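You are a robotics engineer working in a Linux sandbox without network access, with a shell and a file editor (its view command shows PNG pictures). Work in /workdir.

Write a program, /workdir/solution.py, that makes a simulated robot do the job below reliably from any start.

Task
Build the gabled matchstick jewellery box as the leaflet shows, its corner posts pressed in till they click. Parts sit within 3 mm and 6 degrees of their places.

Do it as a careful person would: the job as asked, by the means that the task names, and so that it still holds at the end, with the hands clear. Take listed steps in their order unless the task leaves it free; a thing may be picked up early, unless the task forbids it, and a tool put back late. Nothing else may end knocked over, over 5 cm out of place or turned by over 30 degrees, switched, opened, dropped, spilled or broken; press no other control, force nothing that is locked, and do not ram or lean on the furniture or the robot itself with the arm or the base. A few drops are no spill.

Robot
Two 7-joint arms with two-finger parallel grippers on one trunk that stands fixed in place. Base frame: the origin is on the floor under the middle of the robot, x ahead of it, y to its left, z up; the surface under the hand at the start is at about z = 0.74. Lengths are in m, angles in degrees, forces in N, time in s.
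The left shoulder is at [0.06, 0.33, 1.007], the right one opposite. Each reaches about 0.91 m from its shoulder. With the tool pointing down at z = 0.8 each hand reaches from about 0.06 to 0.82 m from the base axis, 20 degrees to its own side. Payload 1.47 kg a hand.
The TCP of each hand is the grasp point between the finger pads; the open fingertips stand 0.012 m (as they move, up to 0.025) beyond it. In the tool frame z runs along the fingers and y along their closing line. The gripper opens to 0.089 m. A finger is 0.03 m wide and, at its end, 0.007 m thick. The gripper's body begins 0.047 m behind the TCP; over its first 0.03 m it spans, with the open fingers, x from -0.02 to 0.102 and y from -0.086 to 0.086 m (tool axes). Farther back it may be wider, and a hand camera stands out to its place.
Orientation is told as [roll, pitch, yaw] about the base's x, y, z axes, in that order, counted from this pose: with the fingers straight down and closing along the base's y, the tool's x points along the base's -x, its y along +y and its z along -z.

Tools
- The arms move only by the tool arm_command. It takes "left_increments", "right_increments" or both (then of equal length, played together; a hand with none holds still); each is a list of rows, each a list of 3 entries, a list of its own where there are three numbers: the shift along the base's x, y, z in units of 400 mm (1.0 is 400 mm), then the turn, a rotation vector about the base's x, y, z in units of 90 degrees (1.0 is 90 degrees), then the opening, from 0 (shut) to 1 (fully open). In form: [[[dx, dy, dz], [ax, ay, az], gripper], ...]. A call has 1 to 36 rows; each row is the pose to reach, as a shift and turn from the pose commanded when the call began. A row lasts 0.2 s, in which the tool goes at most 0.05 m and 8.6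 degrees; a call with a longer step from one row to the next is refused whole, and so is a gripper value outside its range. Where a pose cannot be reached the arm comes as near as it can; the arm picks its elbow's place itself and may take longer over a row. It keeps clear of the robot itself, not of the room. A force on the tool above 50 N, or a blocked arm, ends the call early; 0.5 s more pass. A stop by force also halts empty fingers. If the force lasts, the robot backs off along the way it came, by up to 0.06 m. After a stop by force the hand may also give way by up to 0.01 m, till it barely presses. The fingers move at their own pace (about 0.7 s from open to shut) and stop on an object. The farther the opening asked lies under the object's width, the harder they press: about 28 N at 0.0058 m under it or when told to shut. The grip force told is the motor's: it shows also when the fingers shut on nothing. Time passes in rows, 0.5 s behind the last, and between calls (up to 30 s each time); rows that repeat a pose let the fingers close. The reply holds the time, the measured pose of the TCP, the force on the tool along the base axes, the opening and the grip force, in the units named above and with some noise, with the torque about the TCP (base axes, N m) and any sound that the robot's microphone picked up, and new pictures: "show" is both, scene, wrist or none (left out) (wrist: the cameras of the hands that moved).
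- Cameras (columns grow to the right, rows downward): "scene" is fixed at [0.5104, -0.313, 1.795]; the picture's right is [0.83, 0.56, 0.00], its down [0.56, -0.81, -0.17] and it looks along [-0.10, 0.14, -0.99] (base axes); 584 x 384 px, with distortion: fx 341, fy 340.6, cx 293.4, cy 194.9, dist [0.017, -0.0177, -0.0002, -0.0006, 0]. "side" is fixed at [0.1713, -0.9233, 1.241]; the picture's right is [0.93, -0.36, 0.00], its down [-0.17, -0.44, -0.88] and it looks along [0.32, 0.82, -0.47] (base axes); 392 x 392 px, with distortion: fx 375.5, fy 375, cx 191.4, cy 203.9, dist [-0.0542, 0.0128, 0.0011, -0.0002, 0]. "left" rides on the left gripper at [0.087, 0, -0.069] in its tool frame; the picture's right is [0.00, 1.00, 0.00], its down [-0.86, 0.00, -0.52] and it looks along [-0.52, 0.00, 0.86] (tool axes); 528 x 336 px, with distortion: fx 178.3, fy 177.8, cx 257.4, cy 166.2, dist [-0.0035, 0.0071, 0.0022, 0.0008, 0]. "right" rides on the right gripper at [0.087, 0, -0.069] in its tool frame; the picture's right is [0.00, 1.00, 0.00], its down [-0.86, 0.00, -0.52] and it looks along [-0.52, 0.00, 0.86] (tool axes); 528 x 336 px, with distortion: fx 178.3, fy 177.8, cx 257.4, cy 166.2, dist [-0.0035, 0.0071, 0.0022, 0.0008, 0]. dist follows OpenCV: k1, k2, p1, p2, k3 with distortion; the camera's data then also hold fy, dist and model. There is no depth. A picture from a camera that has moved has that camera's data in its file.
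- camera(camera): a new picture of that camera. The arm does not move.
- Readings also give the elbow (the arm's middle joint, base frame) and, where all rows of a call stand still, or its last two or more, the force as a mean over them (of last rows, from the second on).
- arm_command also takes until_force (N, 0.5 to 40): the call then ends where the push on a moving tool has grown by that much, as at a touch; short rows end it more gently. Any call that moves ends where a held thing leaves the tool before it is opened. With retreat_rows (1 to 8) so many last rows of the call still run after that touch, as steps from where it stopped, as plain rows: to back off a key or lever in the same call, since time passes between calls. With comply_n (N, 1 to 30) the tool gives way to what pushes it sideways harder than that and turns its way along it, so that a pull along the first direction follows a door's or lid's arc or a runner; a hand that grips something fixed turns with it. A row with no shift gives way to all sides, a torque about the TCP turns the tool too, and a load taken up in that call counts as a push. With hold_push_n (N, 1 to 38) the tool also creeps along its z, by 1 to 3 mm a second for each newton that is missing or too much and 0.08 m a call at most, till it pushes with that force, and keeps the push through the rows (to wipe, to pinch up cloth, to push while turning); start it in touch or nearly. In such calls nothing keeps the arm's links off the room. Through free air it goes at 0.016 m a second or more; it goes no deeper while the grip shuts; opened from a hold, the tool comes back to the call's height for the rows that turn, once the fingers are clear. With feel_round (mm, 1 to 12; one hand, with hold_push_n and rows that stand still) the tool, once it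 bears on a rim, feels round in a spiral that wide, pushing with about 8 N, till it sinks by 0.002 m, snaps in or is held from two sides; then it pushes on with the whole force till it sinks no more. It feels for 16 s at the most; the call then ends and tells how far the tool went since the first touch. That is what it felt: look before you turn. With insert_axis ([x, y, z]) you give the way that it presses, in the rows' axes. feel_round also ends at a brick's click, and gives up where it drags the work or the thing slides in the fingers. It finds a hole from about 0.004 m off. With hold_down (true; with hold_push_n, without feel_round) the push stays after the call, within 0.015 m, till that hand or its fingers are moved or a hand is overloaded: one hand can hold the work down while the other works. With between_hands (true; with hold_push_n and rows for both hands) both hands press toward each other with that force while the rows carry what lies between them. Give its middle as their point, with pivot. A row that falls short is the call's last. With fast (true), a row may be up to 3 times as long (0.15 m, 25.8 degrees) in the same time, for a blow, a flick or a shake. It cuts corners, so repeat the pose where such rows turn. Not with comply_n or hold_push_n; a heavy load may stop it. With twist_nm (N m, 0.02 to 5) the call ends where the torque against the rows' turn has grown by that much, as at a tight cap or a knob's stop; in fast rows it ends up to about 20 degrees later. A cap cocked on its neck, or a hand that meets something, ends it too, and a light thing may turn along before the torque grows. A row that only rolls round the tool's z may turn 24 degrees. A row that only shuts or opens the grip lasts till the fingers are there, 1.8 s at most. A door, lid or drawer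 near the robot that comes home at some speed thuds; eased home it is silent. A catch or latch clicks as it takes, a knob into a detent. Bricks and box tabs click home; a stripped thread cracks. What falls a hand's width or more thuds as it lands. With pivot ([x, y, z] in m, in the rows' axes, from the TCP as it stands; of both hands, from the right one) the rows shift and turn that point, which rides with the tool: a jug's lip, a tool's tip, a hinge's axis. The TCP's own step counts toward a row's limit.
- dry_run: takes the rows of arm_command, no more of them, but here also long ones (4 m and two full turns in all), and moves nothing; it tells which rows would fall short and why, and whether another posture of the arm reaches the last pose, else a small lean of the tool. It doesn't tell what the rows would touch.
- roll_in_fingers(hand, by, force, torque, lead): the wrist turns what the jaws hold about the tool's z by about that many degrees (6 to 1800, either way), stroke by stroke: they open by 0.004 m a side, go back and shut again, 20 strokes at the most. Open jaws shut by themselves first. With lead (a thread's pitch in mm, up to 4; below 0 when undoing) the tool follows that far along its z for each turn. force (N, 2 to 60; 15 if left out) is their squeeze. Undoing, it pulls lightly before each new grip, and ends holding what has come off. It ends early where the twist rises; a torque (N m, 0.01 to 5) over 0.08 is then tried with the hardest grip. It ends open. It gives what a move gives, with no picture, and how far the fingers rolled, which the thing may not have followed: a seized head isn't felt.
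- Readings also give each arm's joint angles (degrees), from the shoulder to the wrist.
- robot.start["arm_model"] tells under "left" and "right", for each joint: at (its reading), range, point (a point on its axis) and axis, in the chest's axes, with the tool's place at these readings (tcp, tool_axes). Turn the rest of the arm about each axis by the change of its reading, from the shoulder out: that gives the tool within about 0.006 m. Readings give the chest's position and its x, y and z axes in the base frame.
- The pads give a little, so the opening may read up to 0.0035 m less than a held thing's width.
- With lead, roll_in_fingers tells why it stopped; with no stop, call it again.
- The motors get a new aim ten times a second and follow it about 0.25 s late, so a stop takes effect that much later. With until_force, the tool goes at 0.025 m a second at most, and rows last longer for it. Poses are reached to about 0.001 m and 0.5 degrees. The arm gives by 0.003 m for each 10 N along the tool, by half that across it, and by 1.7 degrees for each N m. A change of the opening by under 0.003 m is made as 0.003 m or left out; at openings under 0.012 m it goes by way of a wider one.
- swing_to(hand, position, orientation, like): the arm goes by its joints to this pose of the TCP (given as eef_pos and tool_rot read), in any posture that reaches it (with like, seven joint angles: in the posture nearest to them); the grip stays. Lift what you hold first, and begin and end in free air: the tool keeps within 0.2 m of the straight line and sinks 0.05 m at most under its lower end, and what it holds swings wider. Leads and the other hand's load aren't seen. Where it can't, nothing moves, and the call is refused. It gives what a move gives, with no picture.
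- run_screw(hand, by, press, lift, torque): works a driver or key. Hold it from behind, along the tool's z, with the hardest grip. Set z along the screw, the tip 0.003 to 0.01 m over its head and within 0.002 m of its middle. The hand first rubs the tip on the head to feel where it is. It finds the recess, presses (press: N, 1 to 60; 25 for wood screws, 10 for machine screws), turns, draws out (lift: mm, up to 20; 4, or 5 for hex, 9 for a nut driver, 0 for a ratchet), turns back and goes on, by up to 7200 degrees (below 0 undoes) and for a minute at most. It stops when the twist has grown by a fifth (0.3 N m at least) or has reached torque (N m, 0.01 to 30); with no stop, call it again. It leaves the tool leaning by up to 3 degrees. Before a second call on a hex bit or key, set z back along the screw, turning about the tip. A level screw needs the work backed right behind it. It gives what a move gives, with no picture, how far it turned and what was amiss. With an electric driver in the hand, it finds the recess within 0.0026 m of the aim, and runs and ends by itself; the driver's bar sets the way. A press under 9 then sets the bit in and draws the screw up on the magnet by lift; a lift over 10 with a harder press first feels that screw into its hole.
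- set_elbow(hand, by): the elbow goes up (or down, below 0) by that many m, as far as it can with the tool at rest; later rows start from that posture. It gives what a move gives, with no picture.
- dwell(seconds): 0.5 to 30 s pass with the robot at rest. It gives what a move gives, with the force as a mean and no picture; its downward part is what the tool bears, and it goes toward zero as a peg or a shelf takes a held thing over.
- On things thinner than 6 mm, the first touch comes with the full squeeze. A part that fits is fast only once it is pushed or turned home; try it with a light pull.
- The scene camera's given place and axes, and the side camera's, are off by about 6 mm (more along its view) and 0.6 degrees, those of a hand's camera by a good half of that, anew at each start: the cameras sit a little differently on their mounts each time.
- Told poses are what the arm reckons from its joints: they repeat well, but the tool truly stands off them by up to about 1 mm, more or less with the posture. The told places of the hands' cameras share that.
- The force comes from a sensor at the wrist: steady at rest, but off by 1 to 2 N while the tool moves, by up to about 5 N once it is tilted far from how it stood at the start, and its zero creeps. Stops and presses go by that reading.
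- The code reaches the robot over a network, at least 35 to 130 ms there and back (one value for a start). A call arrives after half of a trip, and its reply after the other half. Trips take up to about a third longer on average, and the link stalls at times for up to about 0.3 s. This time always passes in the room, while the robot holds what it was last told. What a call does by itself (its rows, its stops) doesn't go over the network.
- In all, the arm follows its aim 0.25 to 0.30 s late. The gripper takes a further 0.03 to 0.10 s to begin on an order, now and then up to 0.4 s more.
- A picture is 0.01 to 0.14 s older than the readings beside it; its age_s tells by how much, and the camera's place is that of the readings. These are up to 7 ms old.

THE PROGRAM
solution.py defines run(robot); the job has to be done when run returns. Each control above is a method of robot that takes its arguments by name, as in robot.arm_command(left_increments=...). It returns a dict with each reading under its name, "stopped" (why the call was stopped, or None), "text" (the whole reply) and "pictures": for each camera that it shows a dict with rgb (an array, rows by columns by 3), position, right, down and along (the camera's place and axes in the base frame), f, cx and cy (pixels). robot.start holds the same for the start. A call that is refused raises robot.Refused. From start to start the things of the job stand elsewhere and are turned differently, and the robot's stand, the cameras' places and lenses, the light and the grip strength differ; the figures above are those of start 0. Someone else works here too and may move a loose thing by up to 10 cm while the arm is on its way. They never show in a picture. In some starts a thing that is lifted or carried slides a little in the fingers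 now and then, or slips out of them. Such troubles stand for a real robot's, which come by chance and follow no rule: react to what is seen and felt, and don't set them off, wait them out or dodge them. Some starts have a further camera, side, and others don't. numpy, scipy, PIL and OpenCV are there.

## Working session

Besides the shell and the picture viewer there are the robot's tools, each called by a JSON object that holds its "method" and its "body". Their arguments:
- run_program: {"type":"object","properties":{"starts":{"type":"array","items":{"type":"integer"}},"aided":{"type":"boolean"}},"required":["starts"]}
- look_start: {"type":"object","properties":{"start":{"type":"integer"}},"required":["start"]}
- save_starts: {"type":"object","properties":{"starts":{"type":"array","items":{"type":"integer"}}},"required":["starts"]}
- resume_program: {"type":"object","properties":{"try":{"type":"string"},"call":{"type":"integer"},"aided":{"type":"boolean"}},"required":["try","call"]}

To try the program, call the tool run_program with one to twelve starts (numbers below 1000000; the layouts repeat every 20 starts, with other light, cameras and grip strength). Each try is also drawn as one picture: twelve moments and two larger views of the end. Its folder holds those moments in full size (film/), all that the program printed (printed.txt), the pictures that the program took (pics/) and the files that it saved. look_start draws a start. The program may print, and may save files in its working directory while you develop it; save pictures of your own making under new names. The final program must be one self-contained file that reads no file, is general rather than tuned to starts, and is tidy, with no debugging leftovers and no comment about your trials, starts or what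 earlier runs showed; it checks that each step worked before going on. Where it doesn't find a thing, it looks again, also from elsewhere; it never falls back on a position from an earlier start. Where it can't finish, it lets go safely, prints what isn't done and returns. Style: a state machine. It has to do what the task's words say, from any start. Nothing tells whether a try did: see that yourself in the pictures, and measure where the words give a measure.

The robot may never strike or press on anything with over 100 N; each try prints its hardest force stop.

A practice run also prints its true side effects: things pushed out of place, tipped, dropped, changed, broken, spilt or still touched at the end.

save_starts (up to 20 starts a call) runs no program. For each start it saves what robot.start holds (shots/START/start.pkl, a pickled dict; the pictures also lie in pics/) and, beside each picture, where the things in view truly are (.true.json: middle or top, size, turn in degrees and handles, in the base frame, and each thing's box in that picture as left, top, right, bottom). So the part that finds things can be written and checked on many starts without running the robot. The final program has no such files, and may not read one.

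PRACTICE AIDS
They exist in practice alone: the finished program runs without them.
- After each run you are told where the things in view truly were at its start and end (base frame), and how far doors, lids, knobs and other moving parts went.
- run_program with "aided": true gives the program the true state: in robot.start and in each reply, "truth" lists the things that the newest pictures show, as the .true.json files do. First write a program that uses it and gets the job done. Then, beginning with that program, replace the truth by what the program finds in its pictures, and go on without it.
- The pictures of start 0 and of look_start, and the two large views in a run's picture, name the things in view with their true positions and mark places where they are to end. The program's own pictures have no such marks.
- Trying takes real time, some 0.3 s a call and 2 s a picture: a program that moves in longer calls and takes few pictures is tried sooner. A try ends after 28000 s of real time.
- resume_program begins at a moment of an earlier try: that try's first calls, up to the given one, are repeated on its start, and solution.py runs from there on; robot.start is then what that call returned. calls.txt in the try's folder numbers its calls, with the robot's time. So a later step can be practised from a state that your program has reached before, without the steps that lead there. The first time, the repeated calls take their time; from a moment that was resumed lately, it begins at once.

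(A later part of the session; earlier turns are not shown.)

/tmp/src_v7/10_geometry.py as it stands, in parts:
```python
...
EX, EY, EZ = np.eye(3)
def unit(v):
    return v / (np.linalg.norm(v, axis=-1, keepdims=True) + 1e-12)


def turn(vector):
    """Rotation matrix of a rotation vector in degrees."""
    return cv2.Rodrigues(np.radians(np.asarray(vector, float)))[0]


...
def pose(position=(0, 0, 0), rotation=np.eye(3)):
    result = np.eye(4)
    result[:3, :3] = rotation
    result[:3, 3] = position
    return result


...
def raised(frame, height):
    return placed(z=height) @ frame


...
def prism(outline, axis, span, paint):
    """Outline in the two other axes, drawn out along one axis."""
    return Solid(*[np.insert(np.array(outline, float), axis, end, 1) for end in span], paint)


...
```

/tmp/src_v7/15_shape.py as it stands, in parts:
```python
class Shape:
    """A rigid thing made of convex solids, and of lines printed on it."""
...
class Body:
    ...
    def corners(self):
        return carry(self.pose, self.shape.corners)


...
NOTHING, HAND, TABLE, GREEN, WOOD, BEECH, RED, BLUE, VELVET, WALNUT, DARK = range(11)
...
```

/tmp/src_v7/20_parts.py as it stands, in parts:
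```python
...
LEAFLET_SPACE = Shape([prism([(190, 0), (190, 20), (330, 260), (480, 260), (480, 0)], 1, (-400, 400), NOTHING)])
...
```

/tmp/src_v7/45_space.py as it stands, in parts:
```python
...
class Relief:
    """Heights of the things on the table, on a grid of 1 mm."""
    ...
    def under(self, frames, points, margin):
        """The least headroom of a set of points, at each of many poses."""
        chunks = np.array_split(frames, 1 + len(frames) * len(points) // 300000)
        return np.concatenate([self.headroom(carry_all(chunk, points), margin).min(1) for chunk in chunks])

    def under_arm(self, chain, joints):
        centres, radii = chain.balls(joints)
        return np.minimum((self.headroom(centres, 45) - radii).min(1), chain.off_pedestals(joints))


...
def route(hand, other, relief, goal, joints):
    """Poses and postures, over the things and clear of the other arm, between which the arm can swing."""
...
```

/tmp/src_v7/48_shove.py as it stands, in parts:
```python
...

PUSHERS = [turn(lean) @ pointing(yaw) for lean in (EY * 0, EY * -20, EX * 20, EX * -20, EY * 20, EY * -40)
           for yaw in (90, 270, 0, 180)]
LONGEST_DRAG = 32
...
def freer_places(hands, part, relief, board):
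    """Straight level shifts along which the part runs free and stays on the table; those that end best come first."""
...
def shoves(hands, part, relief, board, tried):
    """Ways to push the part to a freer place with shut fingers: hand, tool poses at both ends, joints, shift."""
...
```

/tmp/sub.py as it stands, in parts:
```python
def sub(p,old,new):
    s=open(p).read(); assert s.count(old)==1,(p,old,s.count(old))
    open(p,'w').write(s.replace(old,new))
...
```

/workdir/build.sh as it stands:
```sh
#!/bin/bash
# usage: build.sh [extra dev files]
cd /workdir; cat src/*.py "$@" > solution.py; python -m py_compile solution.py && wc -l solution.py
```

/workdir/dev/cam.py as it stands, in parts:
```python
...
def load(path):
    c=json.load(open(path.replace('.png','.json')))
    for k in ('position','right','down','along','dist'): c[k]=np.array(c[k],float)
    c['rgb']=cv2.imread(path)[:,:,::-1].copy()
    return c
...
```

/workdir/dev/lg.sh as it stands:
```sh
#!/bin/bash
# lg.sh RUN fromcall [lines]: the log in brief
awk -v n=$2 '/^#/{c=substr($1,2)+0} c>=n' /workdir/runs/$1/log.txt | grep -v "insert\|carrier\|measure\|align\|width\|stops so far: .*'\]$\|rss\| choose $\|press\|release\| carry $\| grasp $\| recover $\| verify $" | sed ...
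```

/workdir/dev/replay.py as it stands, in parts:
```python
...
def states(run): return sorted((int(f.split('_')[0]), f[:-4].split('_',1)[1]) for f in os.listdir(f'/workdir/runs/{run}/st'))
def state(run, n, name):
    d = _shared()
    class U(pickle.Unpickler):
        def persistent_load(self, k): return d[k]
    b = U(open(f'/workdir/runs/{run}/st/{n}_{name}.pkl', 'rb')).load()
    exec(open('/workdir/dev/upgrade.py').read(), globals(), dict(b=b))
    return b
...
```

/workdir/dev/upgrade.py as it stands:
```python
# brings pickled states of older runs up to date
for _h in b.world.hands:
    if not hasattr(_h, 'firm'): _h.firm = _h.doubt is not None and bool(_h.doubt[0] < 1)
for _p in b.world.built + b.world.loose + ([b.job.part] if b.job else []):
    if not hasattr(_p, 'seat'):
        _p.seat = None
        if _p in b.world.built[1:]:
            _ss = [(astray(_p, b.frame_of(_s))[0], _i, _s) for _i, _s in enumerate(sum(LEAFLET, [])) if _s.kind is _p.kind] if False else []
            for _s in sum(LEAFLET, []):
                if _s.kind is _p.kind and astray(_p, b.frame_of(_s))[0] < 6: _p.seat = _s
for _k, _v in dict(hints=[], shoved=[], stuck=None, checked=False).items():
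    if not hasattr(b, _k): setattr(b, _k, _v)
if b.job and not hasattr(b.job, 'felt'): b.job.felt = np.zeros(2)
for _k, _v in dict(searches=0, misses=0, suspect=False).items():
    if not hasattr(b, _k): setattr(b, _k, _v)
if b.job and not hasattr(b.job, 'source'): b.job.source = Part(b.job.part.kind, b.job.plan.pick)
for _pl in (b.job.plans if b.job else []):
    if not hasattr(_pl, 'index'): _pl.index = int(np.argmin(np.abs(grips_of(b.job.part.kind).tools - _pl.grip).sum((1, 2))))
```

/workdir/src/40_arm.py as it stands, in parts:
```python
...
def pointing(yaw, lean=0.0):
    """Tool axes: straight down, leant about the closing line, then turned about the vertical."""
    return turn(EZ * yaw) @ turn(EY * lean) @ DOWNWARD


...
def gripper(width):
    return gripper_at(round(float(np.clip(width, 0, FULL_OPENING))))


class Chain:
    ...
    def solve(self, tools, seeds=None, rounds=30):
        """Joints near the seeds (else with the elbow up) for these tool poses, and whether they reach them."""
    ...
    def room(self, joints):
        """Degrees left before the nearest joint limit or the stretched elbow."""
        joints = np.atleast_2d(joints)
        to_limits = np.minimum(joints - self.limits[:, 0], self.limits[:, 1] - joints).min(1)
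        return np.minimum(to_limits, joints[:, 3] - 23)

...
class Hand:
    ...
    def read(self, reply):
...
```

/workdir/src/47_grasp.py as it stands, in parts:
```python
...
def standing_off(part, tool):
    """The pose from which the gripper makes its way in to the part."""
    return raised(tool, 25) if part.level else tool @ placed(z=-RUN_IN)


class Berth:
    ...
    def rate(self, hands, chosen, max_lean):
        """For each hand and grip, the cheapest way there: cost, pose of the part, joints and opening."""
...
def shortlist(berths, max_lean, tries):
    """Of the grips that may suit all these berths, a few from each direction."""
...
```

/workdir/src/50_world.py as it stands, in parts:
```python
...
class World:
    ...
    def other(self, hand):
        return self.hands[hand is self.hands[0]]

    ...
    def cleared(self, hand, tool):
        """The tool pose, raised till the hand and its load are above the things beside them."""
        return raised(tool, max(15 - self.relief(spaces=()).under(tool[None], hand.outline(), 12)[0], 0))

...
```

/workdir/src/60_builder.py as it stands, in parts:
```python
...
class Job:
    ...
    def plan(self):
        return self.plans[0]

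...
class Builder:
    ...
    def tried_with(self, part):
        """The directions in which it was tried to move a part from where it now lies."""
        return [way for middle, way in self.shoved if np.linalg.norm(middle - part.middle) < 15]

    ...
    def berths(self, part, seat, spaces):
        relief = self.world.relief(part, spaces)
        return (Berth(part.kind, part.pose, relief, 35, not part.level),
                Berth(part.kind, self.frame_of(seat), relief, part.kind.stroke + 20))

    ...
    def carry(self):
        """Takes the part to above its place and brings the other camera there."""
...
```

```bash
cd /workdir; sed -n 1,140p src/40_arm.py; sed -n 128,168p src/50_world.py; grep -n "LEAFLET_SPACE\|OFF_TABLE\|UNSEEN" -A2 src/20_parts.py
```

```text
# --------------------------------------------------------------------------
# The arms.
# --------------------------------------------------------------------------

DOWNWARD = np.diag([-1.0, 1.0, -1.0])
FULL_OPENING = 89.0
ARM_RADII = np.r_[[90] * 6, 80, 75, 75, 65, 55, [50] * 4]
FIRM, SLID = np.array([0.6, 0.8, 0.7, 0.3, 0.4, 0.4]), np.array([1.5, 0.8, 1.5, 0.3, 1.5, 0.4])


class Hitch(Exception):
    """A step did not go as planned."""


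class Balked(Hitch):
    """An arm did not get where it was sent."""


class Lost(Hitch):
    """The board is not where it was thought to be."""


def pointing(yaw, lean=0.0):
    """Tool axes: straight down, leant about the closing line, then turned about the vertical."""
    return turn(EZ * yaw) @ turn(EY * lean) @ DOWNWARD


class Gripper(Shape):
    """The gripper at one opening, in the tool's frame."""

    def __init__(self, width):
        half = width / 2
        self.tip = tip = np.sqrt(55 ** 2 - (half - 9) ** 2) - 30
        link = np.array([(4, -40), (13, -22), (48, -66), (48, -80), (4, -62)]) + (half, tip)
        fingers = mirrored([box(16, (half, half + 7), (tip - 8, tip), HAND),
                            box(16, (half, half + 13), (tip - 40, tip - 8), HAND)], 1)
        palm = [[(x, y, z), (-x, y, z), (-x, -y, z), (x, -y, z)] for x, y, z in ((20, 50, -47), (38, 55, -85))]
        bulk = mirrored([prism(link, 0, (-12, 12), HAND)], 1)
        bulk += [Solid(*palm, HAND), box(38, 55, (-150, -85), HAND), box((-58, -35), 15, (-122, -80), HAND)]
        camera = prism([(37, -130), (37, -114), (80, -62), (108, -76), (100, -100)], 1, (-14, 14), HAND)
        super().__init__(fingers + bulk + [camera])
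        self.from_camera = Shape(fingers + bulk)
        self.tips = np.array([(x, side * y, tip - rise) for x in (-16, -8, 0, 8, 16) for side in (1, -1)
                              for y, rise in ((half, 0), (half + 7, 0), (half + 13, 8))])
        self.fingers = np.vstack([s.skin(5) for s in fingers])
        self.bulk = np.vstack([s.skin(12) for s in bulk + [camera]])


@functools.cache
def gripper_at(width):
    return Gripper(width)


def gripper(width):
    return gripper_at(round(float(np.clip(width, 0, FULL_OPENING))))


class Chain:
    """Kinematics of one arm, for many postures at once."""

    def __init__(self, start, name):
        model = start["arm_model"][name]
        chest = pose(np.array(start["chest position"]) * 1000, np.array(start["chest axes"]).T)
        self.at = np.array(model["at"])
        self.limits = np.array(model["range"])
        self.points = carry(chest, np.array(model["point"]) * 1000)
        self.axes = unit(np.array(model["axis"]) @ chest[:3, :3].T)
        self.tool = chest @ pose(np.array(model["tcp"]) * 1000,
                                 Rotation.from_matrix(np.array(model["tool_axes"]).T).as_matrix())
        self.shoulder = self.points[0]

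    def forward(self, joints):
        """Tool poses, and points and axes of the joints."""
        joints = np.atleast_2d(joints)
        turns = Rotation.from_rotvec(((joints - self.at)[..., None] * self.axes).reshape(-1, 3), degrees=True)
        links = np.tile(np.eye(4), (len(joints), 7, 1, 1))
        links[..., :3, :3] = turns.as_matrix().reshape(-1, 7, 3, 3)
        links[..., :3, 3] = self.points - np.einsum("njab,jb->nja", links[..., :3, :3], self.points)
        for j in range(1, 7):
            links[:, j] = links[:, j - 1] @ links[:, j]
        points = np.einsum("njab,jb->nja", links[..., :3, :3], self.points) + links[..., :3, 3]
        return links[:, 6] @ self.tool, points, np.einsum("njab,jb->nja", links[..., :3, :3], self.axes)

    def solve(self, tools, seeds=None, rounds=30):
        """Joints near the seeds (else with the elbow up) for these tool poses, and whether they reach them."""
        tools = np.reshape(tools, (-1, 4, 4))
        if seeds is None:
            toward = tools[:, :3, 3] - 250 * tools[:, :3, 2] - self.shoulder
            joints = np.tile([0.0, 25.0, 0.0, 100.0, 0.0, 55.0, 0.0], (len(tools), 1))
            joints[:, 0] = np.degrees(np.arctan2(toward[:, 1], toward[:, 0])) * self.axes[0, 2]
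            now, _, axes = self.forward(joints)
            side = np.cross(now[:, :3, 1], tools[:, :3, 1])
            joints[:, 6] = np.degrees(np.arctan2(np.sum(side * axes[:, 6], 1),
                                                 np.sum(now[:, :3, 1] * tools[:, :3, 1], 1)))
            freedom = np.array([1, 1, 0.05, 1, 1, 1, 1])
        else:
            joints = np.array(np.broadcast_to(seeds, (len(tools), 7)), float)
            joints[:, 3] = np.maximum(joints[:, 3], 26)
            freedom = np.ones(7)
        for _ in range(rounds):
            now, points, axes = self.forward(joints)
            missing = Rotation.from_matrix(tools[:, :3, :3] @ now[:, :3, :3].transpose(0, 2, 1)).as_rotvec()
            error = np.c_[tools[:, :3, 3] - now[:, :3, 3], 300 * missing]
            size = np.linalg.norm(error, axis=1)
            if size.max() < 0.05:
                break
            slopes = np.concatenate([np.cross(axes, now[:, None, :3, 3] - points), 300 * axes], 2) * freedom[:, None]
            damped = slopes.transpose(0, 2, 1) @ slopes + 60 * np.eye(6)
            change = (slopes @ np.linalg.solve(damped, error[..., None]))[..., 0] * freedom
            joints += np.degrees(change * np.minimum(1, 0.35 / (np.abs(change).max(1, keepdims=True) + 1e-9)))
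        if seeds is None:
            joints[:, 6] = (joints[:, 6] + 180) % 360 - 180
        return joints, size < 0.5

    def room(self, joints):
        """Degrees left before the nearest joint limit or the stretched elbow."""
        joints = np.atleast_2d(joints)
        to_limits = np.minimum(joints - self.limits[:, 0], self.limits[:, 1] - joints).min(1)
        return np.minimum(to_limits, joints[:, 3] - 23)

    def off_pedestals(self, joints):
        """The gap between the gripper and the pedestals on which the arms stand, or the wrist and the other one."""
        tools, wrists, _ = self.forward(joints)
        points = carry_all(tools, np.array([(0, 0, 0), (0, 0, -100), (45, 0, -85), (0, 0, -190)]))
        points[..., 1] = np.abs(points[..., 1])
        offsets = np.hstack([points - np.abs(self.shoulder), wrists[:, 5:] - self.shoulder * (1, -1, 1)])
        offsets[..., 2] = np.maximum(offsets[..., 2] - 60, 0)
        return (np.linalg.norm(offsets, axis=-1) - ([145] * 4 + [245] * 2)).min(1)

    def balls(self, joints, width=None):
        """Centres and radii of balls that enclose the arm and, if its opening is given, the gripper."""
        tools, points, _ = self.forward(joints)
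        solids = [] if width is None else gripper(width).solids
        links = [np.linspace(points[:, a], points[:, b], 4, axis=1) for a, b in ((1, 3), (3, 5), (5, 6))]
        riding = np.array([EZ * -190, EZ * -235, EZ * -275] + [solid.middle for solid in solids])
        return np.concatenate(links + [carry_all(tools, riding)], 1), np.r_[ARM_RADII, [s.radius for s in solids]]


            if good.all() and np.all(rooms >= np.minimum(rooms[:, :1], 10)):
                options.append((np.minimum(rooms[:, -1], 80).sum(), tools[-1]))
        if options:
            hand.glide(max(options, key=lambda option: option[0])[1], stride=15)

    def make_way(self, hand):
        """Parks the other hand, and this one first if it stands in the way."""
        other = self.other(hand)
        for _ in range(3):
            if self.park(other) or self.park(hand) and self.park(other):
                return
            self.back_off(other)
            self.back_off(hand)
        raise Hitch(f"the {other.name} hand found no way aside")

    def push(self, hand, part, start, end):
        """Pushes a part along. If it is caught at its foot, wipes the fingers across its end to stand it up."""
        self.look([hand])
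        start, end = inverse(hand.shift) @ start, inverse(hand.shift) @ end
        way = unit(end[:3, 3] - start[:3, 3])
        if hand.glide(raised(start, 20), start, stride=4.5, rest=1, until_force=5):
            blocked = not hand.glide(end, stride=4.5, until_force=5)
            part.pose = pose(way * max(gap(hand.tool, start)[0] - 8, 0)) @ part.pose
            face = part.pose[:3, np.argmin(part.kind.high - part.kind.low)]
            if blocked and not part.level and abs(face @ way) < 0.5:
                hand.glide(pose(27 * unit(face * (1, 1, 0.5)) * np.sign(face[2])) @ hand.aim, stride=3, until_force=8)
            hand.glide(pose(-6 * way) @ hand.aim, stride=2)
        self.lift_clear(hand)

    def drag(self, hand, part, tools):
        """Presses the fingertips on a part and slides it along."""
        self.look([hand])
        tools = inverse(hand.shift) @ tools
        hand.tare()
        if (hand.glide(raised(tools[0], 12), stride=4.5, rest=1, until_force=5)
                and not hand.lower(24, 3, until_force=2)):
            hand.bear_down(5, 4)
            start = hand.tool
            for leg in np.split(tools, range(1, len(tools), 8))[1:]:
                goals = [raised(tool, hand.aim[2, 3] - tool[2, 3]) for tool in leg]
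                free = hand.glide(*goals, stride=5, hold_push_n=5, insert_axis=[0, 0, -1], until_force=9)
181:LEAFLET_SPACE = Shape([prism([(190, 0), (190, 20), (330, 260), (480, 260), (480, 0)], 1, (-400, 400), NOTHING)])
182:OFF_TABLE = Shape([box((-700, -195), 1000, (-11, 20), NOTHING),
183-                   *mirrored([box(700, (590, 1000), (-11, 20), NOTHING)], 1)])
184:UNSEEN_SPACE = Shape([box(220, 480, (0, 100), NOTHING)])
185-
186-
```

```bash
cd /workdir; cat > /tmp/c2.py <<'E'
exec(open('/tmp/case.py').read())
b=state('030_start60',1396,'shove'); w=b.world
part=b.stuck[0]; print(part.kind.name, part.middle, part.pose, part.corners.min(0), part.corners.max(0), w.board.pose[:3,3])
for p in w.built: print(p.kind.name,p.corners.min(0),p.corners.max(0))
relief=w.relief(part,()); hands=w.hands; board=w.board; tried=[]
shut, skin, with_part = gripper(0), carry(part.pose, part.kind.skin), Relief([part], relief)
shifts = freer_places(hands, part, relief, board)
print(shifts[:60:6])
for shift in shifts[:60:10]:
    way = unit(shift)
    heading = np.column_stack([way, np.cross(EZ, way), EZ])
    ahead, aside, _ = ((skin - part.middle) @ heading).T
    rear = ahead[np.abs(aside) < 10].min(initial=0)
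    flank = skin[(np.abs(aside) < 10) & (ahead < rear + 8), 2].max(initial=0)
    res=[]
    for pusher, back in itertools.product(PUSHERS, (13, 23)):
        axes = heading @ pusher
        tips = shut.tips @ axes.T
        start = part.middle + way * (rear - back) - axes[:, 2] * shut.tip
        path = np.array([pose(start + way * s, axes) for s in np.linspace(0, back - 8 + way @ shift, 25)])
        a,c=1.5 - relief.under(path, shut.fingers, 2).min(), 4 - relief.under(path, shut.bulk, 6).min()
        path[:, 2, 3] += max(a,c)
        res.append((round(path[0, 2, 3] + tips[:, 2].min()-flank,1),round(a),round(c)))
    print(shift,rear,flank,sorted(res)[:6])
E
python /tmp/c2.py
```

```text
ridge [ 682.55 -152.6   747.56] [[  -0.29    0.13   -0.95  699.13]
 [   0.04    0.99    0.13 -154.83]
 [   0.96    0.     -0.29  752.68]
 [   0.      0.      0.      1.  ]] [ 657.72 -228.01  740.02] [710.66 -78.6  763.44] [ 497.87 -124.61  751.05]
base [ 497.27 -235.37  750.89] [642.53 -14.72 767.39]
post [603.33 -54.07 758.32] [621.25 -36.14 841.75]
post [ 603.4  -214.07  758.06] [ 621.32 -196.14  841.49]
post [ 518.4  -214.11  757.93] [ 536.32 -196.18  841.36]
post [518.33 -54.11 758.19] [536.25 -36.18 841.62]
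dish [544.93 -95.   757.15] [594.78 -61.14 780.78]
dish [ 544.98 -189.    757.  ] [ 594.83 -155.14  780.63]
cushion [ 544.86 -147.09  757.06] [ 594.91 -103.04  779.6 ]
long wall [ 609.73 -199.57  767.08] [614.92 -50.65 841.93]
long wall [ 524.73 -199.61  766.95] [529.92 -50.68 841.8 ]
end wall [ 532.9  -207.7   766.95] [ 606.82 -202.55  841.67]
end wall [532.83 -47.7  767.21] [606.75 -42.55 841.93]
lid [ 501.33 -223.94  838.31] [637.75 -26.89 875.29]
gable [506.85 -56.96 847.31] [633.68 -46.73 900.74]
gable [ 505.47 -203.96  847.36] [ 632.3  -193.25  900.76]
roof panel [ 570.07 -199.82  848.77] [632.72 -51.15 893.42]
roof panel [ 505.84 -200.13  848.02] [568.2  -51.43 893.95]
[[  -0.   -210.      0.  ]
 [  23.29  -86.93    0.  ]
 [  30.    -51.96    0.  ]
 [  -0.    -45.      0.  ]
 [  -0.   -120.      0.  ]
 [  15.    -25.98    0.  ]
 [  38.97  -22.5     0.  ]
 [   3.88  -14.49    0.  ]
 [  12.99    7.5     0.  ]
 [  45.      0.      0.  ]]
[  -0. -210.    0.] -73.99736275949608 750.3565692308282 [(np.float64(-8.9), -4, -20), (np.float64(-8.9), -4, -20), (np.float64(-8.9), -4, -20), (np.float64(-8.9), -4, -20), (np.float64(-8.9), -1, -20), (np.float64(-8.9), -1, -20)]
[  31.06 -115.91    0.  ] -62.16671732689507 744.9274743474797 [(np.float64(1.4), 4, -8), (np.float64(6.0), 9, -8), (np.float64(22.7), 4, 25), (np.float64(22.7), 9, 25), (np.float64(42.4), 5, 42), (np.float64(42.4), 5, 42)]
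[  -0. -105.    0.] -73.99736275949574 750.3565692308282 [(np.float64(-8.9), -4, -20), (np.float64(-8.9), -4, -20), (np.float64(-8.9), -4, -20), (np.float64(-8.9), -4, -20), (np.float64(-8.9), -1, -20), (np.float64(-8.9), -1, -20)]
[ 15.   -25.98   0.  ] -24.772002893194973 748.8070178052499 [(np.float64(27.8), 7, 31), (np.float64(29.4), 4, 36), (np.float64(29.4), 4, 36), (np.float64(31.4), 9, 38), (np.float64(31.4), 9, 38), (np.float64(38.4), 6, 42)]
[14.49 -3.88  0.  ] -8.78114689351766 750.3563503753161 [(np.float64(-3.7), 5, -8), (np.float64(24.8), 4, 33), (np.float64(33.2), 12, 38), (np.float64(36.8), 5, 42), (np.float64(36.8), 5, 42), (np.float64(59.5), 12, 65)]
[ -0. -15.   0.] -73.99736275949151 750.3565692308282 [(np.float64(-8.9), -4, -20), (np.float64(-8.9), -4, -20), (np.float64(-8.9), -4, -20), (np.float64(-8.9), -4, -20), (np.float64(-8.9), -1, -20), (np.float64(-8.9), -1, -20)]
```

```bash
cd /workdir; cat >> /tmp/c2.py <<'E'
print('----')
for shift in shifts[[0,20]]:
    way = unit(shift)
    heading = np.column_stack([way, np.cross(EZ, way), EZ])
    ahead, aside, _ = ((skin - part.middle) @ heading).T
    rear = ahead[np.abs(aside) < 10].min(initial=0)
    flank = skin[(np.abs(aside) < 10) & (ahead < rear + 8), 2].max(initial=0)
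    for (k,pusher), back in itertools.product(enumerate(PUSHERS), (13, 23)):
        axes = heading @ pusher
        tips = shut.tips @ axes.T
        start = part.middle + way * (rear - back) - axes[:, 2] * shut.tip
        path = np.array([pose(start + way * s, axes) for s in np.linspace(0, back - 8 + way @ shift, 25)])
        a,c=1.5 - relief.under(path, shut.fingers, 2).min(), 4 - relief.under(path, shut.bulk, 6).min()
        path[:, 2, 3] += max(a,c)
        if path[0, 2, 3] + tips[:, 2].min() > flank - 2.5: continue
        out=[k,back,round(with_part.under(path[:1], np.vstack([shut.fingers, shut.bulk]), 1)[0],1)]
        for hand in hands:
            first, reached = hand.chain.solve(path[0])
            joints, good = hand.chain.solve(np.r_[path[::6], [raised(path[0], 60), raised(path[-1], 60)]], first)
            out+=[hand.name,reached[0],good.all(),round(hand.chain.room(joints).min()),round(relief.under_arm(hand.chain, joints).min())]
        print(shift,*out)
print(len(list(shoves(hands,part,relief,board,[]))), b.tried_with(part))
E
python /tmp/c2.py | sed -n '/----/,$p'; bash dev/lg.sh 030_start60 1380 40
```

```text
----
[  -0. -210.    0.] 13 13 1.0 left False False 3 -37 right False False -3 45
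[  -0. -210.    0.] 13 23 1.5 left False False 3 -37 right False False -4 45
[  -0. -210.    0.] 14 13 -9.8 left False False 3 -40 right False False -3 43
[  -0. -210.    0.] 14 23 1.5 left False False 3 -40 right False False -4 42
[  -0. -210.    0.] 15 13 -9.8 left False False 3 -40 right False False -3 43
[  -0. -210.    0.] 15 23 1.5 left False False 3 -40 right False False -4 42
[  -0. -105.    0.] 13 13 1.0 left False False 3 -34 right False False 3 45
[  -0. -105.    0.] 13 23 1.5 left False False 3 -34 right False False -19 45
[  -0. -105.    0.] 14 13 -9.8 left False False 3 -37 right False False 3 42
[  -0. -105.    0.] 14 23 1.5 left False False 3 -37 right False False -18 42
[  -0. -105.    0.] 15 13 -9.8 left False False 3 -37 right False False 3 42
[  -0. -105.    0.] 15 23 1.5 left False False 3 -37 right False False -18 42
0 []
#1383 4102s inspect 
#1395 4143s approach ridge right cost 8.9 lean 21/67 w 3 open 19/21 at [ 683. -153. 748.] to [ 570. -126. 887.] RELAY
#1396 4163s approach ridge right cost 8.9 lean 21/67 w 3 open 19/21 at [ 683. -153. 748.] to [ 570. -126. 887.] RELAY
#1396 4170s drag 
#1396 4170s shove 
#1396 4177s inspect 
#1412 4232s drag 
#1412 4232s shove 
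#1412 4240s inspect 
#1428 4301s drag 
#1428 4301s shove 
#1428 4309s inspect 
#1444 4370s drag 
#1444 4370s shove 
#1444 4378s inspect 
#1460 4442s drag 
#1460 4442s shove 
#1460 4452s inspect 
#1476 4519s drag 
#1476 4519s shove 
#1476 4526s inspect 
#1492 4588s drag 
#1492 4588s shove 
#1492 4596s inspect 
#1509 4660s drag 
#1509 4660s shove 
#1509 4671s inspect 
#1525 4727s drag 
#1525 4727s shove 
#1525 4733s inspect 
#1541 4783s drag 
#1541 4783s shove 
#1541 4794s inspect 
#1557 4847s drag 
#1557 4847s shove 
#1557 4854s inspect 
#1573 4914s drag 
#1573 4914s shove 
#1573 4930s inspect 
#1589 4987s drag 
```

```bash
cd /workdir; cat /tmp/sub.py; python - <<'E'
exec(open('/tmp/sub.py').read())
sub('src/48_shove.py','''PUSHERS = [turn(lean) @ pointing(yaw) for lean in (EY * 0, EY * -20, EX * 20, EX * -20, EY * 20, EY * -40)
           for yaw in (90, 270, 0, 180)]''','''PUSHERS = [turn(lean) @ pointing(yaw) for yaw in (90, 270, 0, 180)
           for lean in (EY * 0, EY * -20, EX * 8, EX * -8, EX * 20, EX * -20, EY * 20, EY * -40)]''')
E
cat > /tmp/c3.py <<'E'
exec(open('/tmp/case.py').read())
b=state('030_start60',1396,'shove'); w=b.world
part=b.stuck[0]; t=time.time()
for hand,start,end,joints,shift in itertools.islice(shoves(w.hands,part,w.relief(part,()),w.board,[]),8):
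    print(hand.name,start[:3,3],start[:3,2],start[:3,0],shift,joints.round(), route(hand,w.other(hand),w.relief(),w.cleared(hand,raised(start,25)),hand.chain.solve(w.cleared(hand,raised(start,25)),joints)[0][0]) is not None)
print(time.time()-t)
E
python /tmp/c3.py
```

```text
def sub(p,old,new):
    s=open(p).read(); assert s.count(old)==1,(p,old,s.count(old))
    open(p,'w').write(s.replace(old,new))
def between(p,a,b,new):
    s=open(p).read(); i=s.index(a); j=s.index(b,i) if b else len(s)
    open(p,'w').write(s[:i]+new+s[j:])
right [685.92 -65.6  770.29] [-0.14  0.   -0.99] [ 0.99 -0.   -0.14] [  -0. -210.    0.] [22. 66.  0. 46.  3. 76. 21.] False
right [685.92 -55.6  770.32] [-0.14  0.   -0.99] [ 0.99 -0.   -0.14] [  -0. -210.    0.] [23. 68.  0. 42.  3. 77. 22.] False
right [685.92 -65.6  770.29] [-0.14  0.   -0.99] [ 0.99 -0.   -0.14] [  -0. -195.    0.] [22. 66.  0. 46.  3. 76. 21.] False
right [685.92 -55.6  770.32] [-0.14  0.   -0.99] [ 0.99 -0.   -0.14] [  -0. -195.    0.] [23. 68.  0. 42.  3. 77. 22.] False
right [685.92 -65.6  770.29] [-0.14  0.   -0.99] [ 0.99 -0.   -0.14] [  -0. -225.    0.] [22. 66.  0. 46.  3. 76. 21.] False
right [685.92 -55.6  770.32] [-0.14  0.   -0.99] [ 0.99 -0.   -0.14] [  -0. -225.    0.] [23. 68.  0. 42.  3. 77. 22.] False
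right [685.92 -65.6  770.29] [-0.14  0.   -0.99] [ 0.99 -0.   -0.14] [  -0. -180.    0.] [22. 66.  0. 46.  3. 76. 21.] False
right [685.92 -55.6  770.32] [-0.14  0.   -0.99] [ 0.99 -0.   -0.14] [  -0. -180.    0.] [23. 68.  0. 42.  3. 77. 22.] False
3.4306294918060303
```

```bash
cd /workdir; python - <<'E'
import json,glob
for s in range(0,20,2):
    f=glob.glob(f'shots/{s}/pics/*scene*.true.json')[0]
    d=json.load(open(f)); ts=d if isinstance(d,list) else d.get('things',d)
    if s==0: print([t['name'] for t in ts])
    for t in ts:
        if any(k in t['name'] for k in('leaflet','board','mat','easel')) and 'lid' not in t['name']: print(s,{k:v for k,v in t.items() if k!='box'})
E
ls shots/0/pics
```

```text
['ring cushion', 'earring dish', 'earring dish', 'long wall', 'long wall', 'end wall', 'end wall', 'lid board', 'gable end', 'gable end', 'roof panel', 'roof panel', 'ridge', 'finial', 'finial', 'corner post']
000_left.json
000_left.png
000_left.true.json
000_right.json
000_right.png
000_right.true.json
000_scene.json
000_scene.png
000_scene.true.json
000_side.json
000_side.png
000_side.true.json
```

View /workdir/start0/pics/000_side.png

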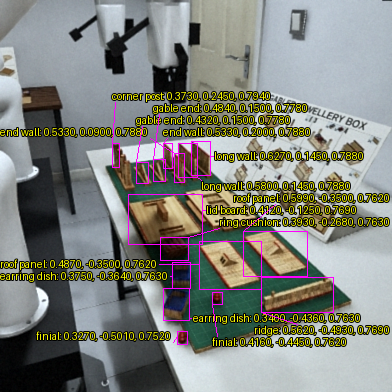

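```bash
cd /workdir; cp -r src /tmp/src_v8; python - <<'E'
exec(open('/tmp/sub.py').read())
sub('src/48_shove.py','''        for pusher, back in itertools.product(PUSHERS, (13, 23)):
            axes = heading @ pusher
            tips = shut.tips @ axes.T
            start = part.middle + way * (rear - back) - axes[:, 2] * shut.tip
''','''        for beside, pusher, back in itertools.product((0, 14, -14), PUSHERS, (13, 23)):
            axes = heading @ pusher
            tips = shut.tips @ axes.T
            start = part.middle + heading @ (rear - back, beside, 0) - axes[:, 2] * shut.tip
''')
E
cat > /tmp/c3.py <<'E'
exec(open('/tmp/case.py').read())
b=state('030_start60',1396,'shove'); w=b.world
CARD = Shape([prism([(225, 0), (375, 260), (480, 260), (480, 0)], 1, (-400, 400), NOTHING)])
part=b.stuck[0]; t=time.time()
for hand,start,end,joints,shift in itertools.islice(shoves(w.hands,part,w.relief(part,(CARD,)),w.board,[]),8):
    print(hand.name,start[:3,3],start[:3,2],start[:3,0],shift,joints.round(), [route(hand,w.other(hand),w.relief(spaces=s),w.cleared(hand,raised(start,25)),hand.chain.solve(w.cleared(hand,raised(start,25)),joints)[0][0]) is not None for s in ((LEAFLET_SPACE,),(CARD,),())])
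print(time.time()-t)
E
python /tmp/c3.py
```

```text
right [ 669.52 -255.33  775.24] [ 0.17  0.62 -0.77] [-0.2  -0.74 -0.64] [ 3.88 14.49  0.  ] [-4. 40.  0. 98. 57. 49. 59.] [True, True, True]
right [ 666.93 -264.99  775.24] [ 0.17  0.62 -0.77] [-0.2  -0.74 -0.64] [ 3.88 14.49  0.  ] [-5. 40.  0. 99. 57. 49. 59.] [True, True, True]
right [ 669.52 -255.33  775.24] [ 0.17  0.62 -0.77] [0.2  0.74 0.64] [ 3.88 14.49  0.  ] [  -4.   40.    0.   98.   57.   49. -121.] [True, True, True]
right [ 666.93 -264.99  775.24] [ 0.17  0.62 -0.77] [0.2  0.74 0.64] [ 3.88 14.49  0.  ] [  -5.   40.    0.   99.   57.   49. -121.] [True, True, True]
right [ 682.55 -249.3   766.69] [ 0.    0.34 -0.94] [-1.  0.  0.] [ 0. 15.  0.] [  2.  45.   0.  87.  26.  50. 164.] [True, True, True]
right [ 682.55 -259.3   766.69] [ 0.    0.34 -0.94] [-1.  0.  0.] [ 0. 15.  0.] [  1.  45.   0.  87.  26.  51. 163.] [True, True, True]
right [ 682.55 -256.6   764.58] [ 0.    0.64 -0.77] [-1.  0.  0.] [ 0. 15.  0.] [ -5.  50.   0.  83.  47.  62. 146.] [True, True, True]
right [ 682.55 -266.6   764.58] [ 0.    0.64 -0.77] [-1.  0.  0.] [ 0. 15.  0.] [ -6.  50.   0.  83.  46.  62. 146.] [True, True, True]
14.435541868209839
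```

```bash
cd /workdir; cp /tmp/src_v8/48_shove.py src/; cat > /tmp/c3.py <<'E'
exec(open('/tmp/case.py').read())
CARD = Shape([prism([(225, 0), (375, 260), (480, 260), (480, 0)], 1, (-400, 400), NOTHING)])
print([s for s in states('030_start60') if 1380<s[0]<1400])
for n in (1395,1396):
    b=state('030_start60',n,'approach'); w=b.world; plan=b.job.plan; hand=plan.hand; part=b.job.part
    hand.width=plan.pick_opening
    tool=part.pose@plan.grip; so=standing_off(part,tool); g=w.cleared(hand,so)
    print(hand.name,tool[:3].round(2),so[:3,3],g[:3,3],[route(hand,w.other(hand),w.relief(spaces=s),g,hand.chain.solve(g,plan.pick_joints)[0][0]) is not None for s in ((LEAFLET_SPACE,),(CARD,),())], w.relief(part,(CARD,)).under(tool[None],gripper(19).bulk,0))
part=b.job.part; seat=b.job.seat
t=time.time()
for planner in (direct,relay):
    pl=planner(w.hands,*b.berths(part,seat,(CARD,)),set()); print(planner.__name__,pl and [(p.hand.name,p.cost,(p.pick@p.grip)[:3].round(2)) for p in pl])
src,tg=b.berths(part,seat,(CARD,))
ways=src.rate(w.hands,shortlist([src],95,12),95); print(len(ways))
for (h,g),v in sorted(ways.items(),key=lambda e:e[1][0]+src.grips.costs[e[0][1]])[:8]:
    tool=v[1]@src.grips.tools[g]; so=standing_off(part,tool); h.width=v[3]; gl=w.cleared(h,so)
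    print(h.name,v[0],src.grips.costs[g],tool[:3,3],tool[:3,2],tool[:3,0],[route(h,w.other(h),w.relief(spaces=s),gl,h.chain.solve(gl,v[2])[0][0]) is not None for s in ((LEAFLET_SPACE,),(CARD,),())])
E
python /tmp/c3.py
```

```text
[(1383, 'inspect'), (1395, 'approach'), (1395, 'choose'), (1396, 'approach'), (1396, 'choose'), (1396, 'drag'), (1396, 'inspect'), (1396, 'shove')]
right [[  -0.18   -0.94   -0.28  694.4 ]
 [  -0.97    0.13    0.21 -188.76]
 [  -0.17    0.31   -0.94  780.96]] [ 694.4  -188.76  805.96] [ 694.4  -188.76  814.02] [False, True, True] [-15.19]
right [[   0.18    0.94   -0.28  694.4 ]
 [   0.97   -0.13    0.21 -188.76]
 [   0.17   -0.31   -0.94  780.96]] [ 694.4  -188.76  805.96] [ 694.4  -188.76  814.02] [False, True, True] [-15.19]
direct None
relay None
0
```

```bash
cd /workdir; cp /tmp/src_v7/48_shove.py /tmp/old48.py; diff /tmp/old48.py src/48_shove.py; cp /tmp/old48.py src/48_shove.py; cat dev/drops.py dev/boxdrops.py; cat dev/slips.py; python dev/slips.py runs/029_* 2>&1 | tail -30
```

```text
7,8c7,8
< PUSHERS = [turn(lean) @ pointing(yaw) for lean in (EY * 0, EY * -20, EX * 20, EX * -20, EY * 20, EY * -40)
<            for yaw in (90, 270, 0, 180)]
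---
> PUSHERS = [turn(lean) @ pointing(yaw) for yaw in (90, 270, 0, 180)
>            for lean in (EY * 0, EY * -20, EX * 8, EX * -8, EX * 20, EX * -20, EY * 20, EY * -40)]
# dev only: lets parts fall early in the carry, to exercise the recovery
import zlib, resource
DROP_RATE = {POST: 0.06, DISH: 0.1, CUSHION: 0.2, LONG_WALL: 0.45, END_WALL: 0.4, LID: 0.3, GABLE: 0.45, ROOF: 0.3, RIDGE: 0.7, FINIAL: 0.35}
MOST_HITCHES = 60
_RNG = np.random.default_rng(zlib.crc32(os.getcwd().encode()))
_ARM = {}
_carry0, _glide0, _swing0 = Builder.carry, Hand.glide, Hand.swing
def _let_fall(hand, toward):
    _ARM.clear()
    step = toward[:3, 3] - hand.aim[:3, 3]
    step = step * min(1, 25 / max(np.linalg.norm(step), 1))
    LOG('    INJECT drop of', hand.load.kind.name, 'at', carry(hand.seen @ hand.in_hand, hand.load.kind.middle).round(0), 'moving', step.round(0))
    load, hand.load = hand.load, None
    _glide0(hand, pose(step) @ hand.aim, opening=min(hand.load_width + 14, 89), stride=13, rest=1)
    _glide0(hand, opening=0, rest=1)
    hand.load = load
    hand.check_load()
    LOG('    (still held)')
def _glide(self, *goals, **k):
    if _ARM.get('hand') is self and self.load and goals:
        far = gap(self.aim, goals[-1])[0]
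        if far > _ARM['left']:
            _glide0(self, pose((goals[-1][:3, 3] - self.aim[:3, 3]) * _ARM['left'] / far) @ self.aim)
            _let_fall(self, goals[-1])
        elif _ARM: _ARM['left'] -= far
    return _glide0(self, *goals, **k)
def _swing(self, goal, joints):
    if _ARM.get('hand') is self and self.load:
        far = gap(self.aim, goal)[0]
        if far > _ARM['left']:
            q = self.joints + (joints - self.joints) * _ARM['left'] / far
            nxt = self.chain.forward(q + (joints - self.joints) * 0.1)[0][0]
            _swing0(self, self.chain.forward(q)[0][0], q)
            _let_fall(self, nxt)
        elif _ARM: _ARM['left'] -= far
    return _swing0(self, goal, joints)
def _carry(self):
    j = self.job
    if not hasattr(j, 'diced'):
        j.diced = True
        n = _TRUTH.setdefault('drops', {}).get(j.part.kind, 0)
        if _RNG.random() < DROP_RATE[j.part.kind] / (1 + 2 * n):
            _TRUTH['drops'][j.part.kind] = n + 1
            _ARM.update(hand=j.hand, left=_RNG.exponential(90) + 10)
    try: return _carry0(self)
    finally:
        _ARM.clear(); LOG('      rss', resource.getrusage(resource.RUSAGE_SELF).ru_maxrss // 1024) if j.part.kind in (LID, FINIAL) else None
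_carry.__name__ = 'carry'
Builder.carry, Hand.glide, Hand.swing = _carry, _glide, _swing
# dev only (after drops.py): lets a few parts fall over the box
MOST_HITCHES = 60
_ODDS = {POST: 0.12, DISH: 0.2, CUSHION: 0.3, LONG_WALL: 0.35, END_WALL: 0.35, LID: 0.4, GABLE: 0.35, ROOF: 0.3, RIDGE: 0.5, FINIAL: 0.2}
_ODDS.update(globals().get('ODDS', {}))
def _carry3(self):
    j = self.job
    if not hasattr(j, 'diced') and j.seat is not None:
        j.diced = True
        n = _TRUTH.setdefault('drops', {}).get(j.part.kind, 0)
        if not _TRUTH.get('just') is j.seat and _RNG.random() < _ODDS[j.part.kind] / (1 + 2 * n):
            _TRUTH['drops'][j.part.kind] = n + 1; _TRUTH['just'] = j.seat
            _ARM.update(hand=j.hand, left=1e9, near=_RNG.uniform(0, 110), goal=(j.goal @ inverse(j.hand.in_hand))[:2, 3])
    try: return _carry0(self)
    finally: _ARM.clear()
def _swing3(self, goal, joints):
    if _ARM.get('hand') is self and self.load:
        qs = np.linspace(self.joints, joints, 30); tools = self.chain.forward(qs)[0]
        ks = np.flatnonzero(np.linalg.norm(tools[:, :2, 3] - _ARM['goal'], axis=1) < max(_ARM['near'], 4))
        if len(ks):
            k = max(ks[0], 1)
            _swing0(self, tools[k], qs[k])
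            _let_fall(self, tools[min(k + 3, 29)])
    return _swing0(self, goal, joints)
_carry3.__name__ = 'carry'
Builder.carry, Hand.glide, Hand.swing = _carry3, _glide0, _swing3
exec(open('/workdir/dev/replay.py').read())
import re
for f in sorted(sum([glob.glob(f'/workdir/runs/{r}_start*/log.txt') for r in sys.argv[1:]],[])):
    run=f.split('/')[-2]; L=open(f).read().split('\n')
    for i,l in enumerate(L):
        if 'HITCH' in l and 'left the fingers' in l and not any('INJECT' in x for x in L[i-5:i]):
            n=int([x for x in L[i:] if x.startswith('#')][0].split()[0][1:])
            try: b=state(run,n,'recover')
            except Exception as e: print(run,n,'?'); continue
            j=b.job; p=j.hand.tool[:3,3]; c=b.world.built[0].middle
            nxt=[x for x in L[i:] if f'approach {j.part.kind.name}' in x]
            prev=[x.split()[2] for x in L[:i] if x.startswith('#')][-1]
            print(run,n,j.part.kind.name,prev,'from pick',(p-j.plan.pick[:3,3]).round(),'rel box',(p-c).round()[:2],'|',re.sub(r'.*lean','lean',nxt[0]) if nxt else None)
```

```bash
cd /workdir; sed -n 140,330p src/40_arm.py
```

```text
class Hand:
    """One arm with its gripper and camera.

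    tool:    the pose that the robot reports; aim is the one it was last told
    mount:   how the camera truly sits, from its told place
    shift:   takes reported poses to where the camera last saw them to be
    in_hand: the pose of the load in the tool's frame; it is expected near `gripped`, closely so if `firm`
    """

    def __init__(self, robot, name):
        self.robot, self.name = robot, name
        self.chain = Chain(robot.start, name)
        self.mount, self.shift = np.eye(4), np.eye(4)
        self.clicks = 0
        self.read(robot.start)
        self.aim = self.tool.copy()
        self.opening = self.width
        self.camera = inverse(self.tool) @ View(robot.start["pictures"][name]).told
        self.side = np.sign(self.chain.shoulder[1])
        self.load = self.in_hand = self.gripped = self.firm = self.load_width = None
        self.tare()

    def read(self, reply):
        def reading(key):
            return np.array(reply[f"{self.name}_{key}"], float)

        axes = Rotation.from_euler("xyz", reading("tool_rot"), degrees=True).as_matrix() @ DOWNWARD
        self.tool = pose(reading("eef_pos") * 1000, axes)
        self.joints = reading("joint angles")
        self.wrench = np.r_[reading("contact_force"), reading("moment")]
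        self.width = float(reading("width")) * 1000
        self.clicks += "snap" in reply["text"] or "click" in reply["text"]
        self.reply = reply

    def tare(self):
        self.zero = self.wrench

    @property
    def force(self):
        return (self.wrench - self.zero)[:3]

    @property
    def touching(self):
        """Whether the load bears on something, or would soon be turned in the fingers by it."""
        torque = (self.wrench - self.zero)[3:]
        return self.force[2] > 2.3 or abs(torque @ self.tool[:3, 1]) > 0.12 or np.linalg.norm(torque) > 0.35

    @property
    def seen(self):
        return self.shift @ self.tool

    def tool_for(self, frame):
        """The pose to tell the robot for the load to be at this one."""
        return inverse(self.shift) @ frame @ inverse(self.in_hand)

    def outline(self):
        """Points on the gripper and on what it holds, in the tool's frame."""
        points = [gripper(self.width).fingers[::4], gripper(self.width).bulk]
        if self.load:
            points.append(carry(self.in_hand, self.load.shape.skin))
        return np.vstack(points)

    def glide(self, *goals, opening=None, stride=40.0, rest=0, **options):
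        """Moves the tool straight through the goals; False if one of the options stopped it."""
        if opening is not None:
            self.opening = float(np.clip(opening, 0, FULL_OPENING))
        path, here = [], self.aim
        for goal in goals or [self.aim]:
            shift, spin = goal[:3, 3] - here[:3, 3], turn_of(goal[:3, :3] @ here[:3, :3].T)
            count = max(int(np.ceil(max(np.linalg.norm(shift) / stride, np.linalg.norm(spin) / 8.0))), 1)
            path += [pose(here[:3, 3] + shift * s, turn(spin * s) @ here[:3, :3])
                     for s in np.arange(1, count + 1) / count]
            here = goal
        path += path[-1:] * rest
        while path:
            spins = np.array([turn_of(p[:3, :3] @ self.aim[:3, :3].T) for p in path[:36]])
            wide = np.flatnonzero(np.linalg.norm(spins, axis=1) > 160)
            count = wide[0] if len(wide) else len(spins)
            rows = [[((p[:3, 3] - self.aim[:3, 3]) / 400).tolist(), (spin / 90).tolist(), self.opening / FULL_OPENING]
                    for p, spin in zip(path[:count], spins)]
            self.read(self.robot.arm_command(**{self.name + "_increments": rows}, **options))
            self.aim, path = path[count - 1], path[count:]
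            if self.reply["stopped"] or "out of reach" in self.reply["text"]:
                self.aim = self.tool.copy()
                self.check_load()
                if not (options and self.reply["stopped"]):
                    raise Balked(f"the {self.name} hand did not get where it was sent")
                return False
        self.check_load()
        return True

    @property
    def holding(self):
        return self.load is not None and abs(self.width - self.load_width) < min(2.5, self.load_width / 2)

    def check_load(self):
        if self.load and (not self.holding or "left the tool" in self.reply["text"]):
            raise Hitch(f"the {self.load.kind.name} has left the fingers")

    def hold(self, part, plan, firm):
        """Shuts the fingers on the part; they centre it and square it between them."""
        slide = step_of(inverse(self.seen) @ part.pose @ plan.grip) * (1, 0, 1, 0, 1, 0)
        try:
            self.glide(opening=0, rest=2)
        except Balked:
            firm = False
            self.glide(rest=3)
        TRACE("width", self.width, plan.width)
        spans = [carry(inverse(plan.grip) @ frame, region.corners)[:, 1] for axis, region, _, frame in part.kind.pinches
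                 if abs(frame[:3, axis] @ plan.grip[:3, 1]) > 0.99]
        span = min(spans, key=lambda span: abs(np.ptp(span) - self.width))
        if abs(self.width - np.ptp(span)) > min(2.5, 0.7 * plan.width):
            self.set_opening(plan.pick_opening)
            raise Hitch(f"the fingers did not close on the {part.kind.name}")
        self.gripped = self.in_hand = twist(slide) @ placed(y=-(span.min() + span.max()) / 2) @ inverse(plan.grip)
        self.load, self.load_width, self.firm = part, self.width, firm

    def let_go(self, opening):
        self.load.pose = self.seen @ self.in_hand
        self.load = None
        self.glide(opening=max(opening, 14), rest=1)

    def swing(self, goal, joints):
        """Goes to the goal by the joints, in short swings; on long ones the robot may pick another posture.

        Where the robot refuses one, the tool glides that stretch instead and the result is False.
        """
        count = int(np.abs(joints - self.joints)[:6].max() // (14 if goal[2, 2] > -0.5 else 60)) + 1
        postures = np.linspace(self.joints, joints, count + 1)[1:]
        for tool, posture in zip([*self.chain.forward(postures)[0][:-1], goal], postures):
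            angles = Rotation.from_matrix(tool[:3, :3] @ DOWNWARD).as_euler("xyz", degrees=True)
            try:
                self.read(self.robot.swing_to(hand=self.name, position=(tool[:3, 3] / 1000).tolist(),
                                              orientation=angles.tolist(), like=posture.tolist()))
            except self.robot.Refused:
                with contextlib.suppress(Balked):
                    self.glide(*self.chain.forward(np.linspace(self.joints, posture, 9)[1:6])[0])
                return False
            self.aim = self.tool.copy() if self.reply["stopped"] else tool
            self.check_load()
            if self.reply["stopped"]:
                raise Hitch(f"the {self.name} hand was stopped on its way")
        return True

    def settle(self):
        self.read(self.robot.dwell(seconds=0.5))

    def set_opening(self, opening):
        if abs(opening - self.opening) > 1:
            self.glide(opening=opening, rest=1)

    def poise(self, goal):
        """Brings the tool exactly to the goal; only a move of some length, from above, lands that well."""
        corners = carry(self.in_hand, self.load.shape.corners)
        heights = carry(goal, corners)[:, 2]
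        lowest = corners[heights < heights.min() + 3]
        for _ in range(4):
            self.glide(raised(goal, 3), goal, rest=1)
            miss = np.abs(carry(self.tool, lowest) - carry(goal, lowest))[:, :2].max()
            if miss < 0.35:
                return
            self.aim = self.aim @ twist(step_of(inverse(self.aim) @ self.tool) * (0.5 if miss < 0.8 else 1))

    def lower(self, depth, stride, **options):
        """Goes straight down, or up, in rows of this length."""
        return self.glide(raised(self.aim, -depth), stride=stride, **options)

    def bear_down(self, force, rows, **options):
        """Pushes down with a steady force."""
        self.glide(rest=rows - 1, hold_push_n=force, insert_axis=[0, 0, -1], **options)
        self.aim = self.tool.copy()

    def ease(self):
        """Rises till the tool hardly pushes."""
        for _ in range(5):
            if self.force[2] < 2.5:
                return
            self.lower(-self.force[2] / 2.2, 4, rest=1)

    def withdraw(self, height):
        """Rises into free air."""
        self.lower(-height, 8, rest=1)
        self.aim = self.tool.copy()
```

```bash
cd /workdir; echo 'ODDS = {POST: 0.08, DISH: 0.25, CUSHION: 0.35, LONG_WALL: 0.15, END_WALL: 0.15, LID: 0.25, GABLE: 0.22, ROOF: 0.22, RIDGE: 0.3, FINIAL: 0.22}' > /tmp/odds.py; ./build.sh dev/trace.py dev/drops.py /tmp/odds.py dev/boxdrops.py
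```

```text
3085 solution.py
```

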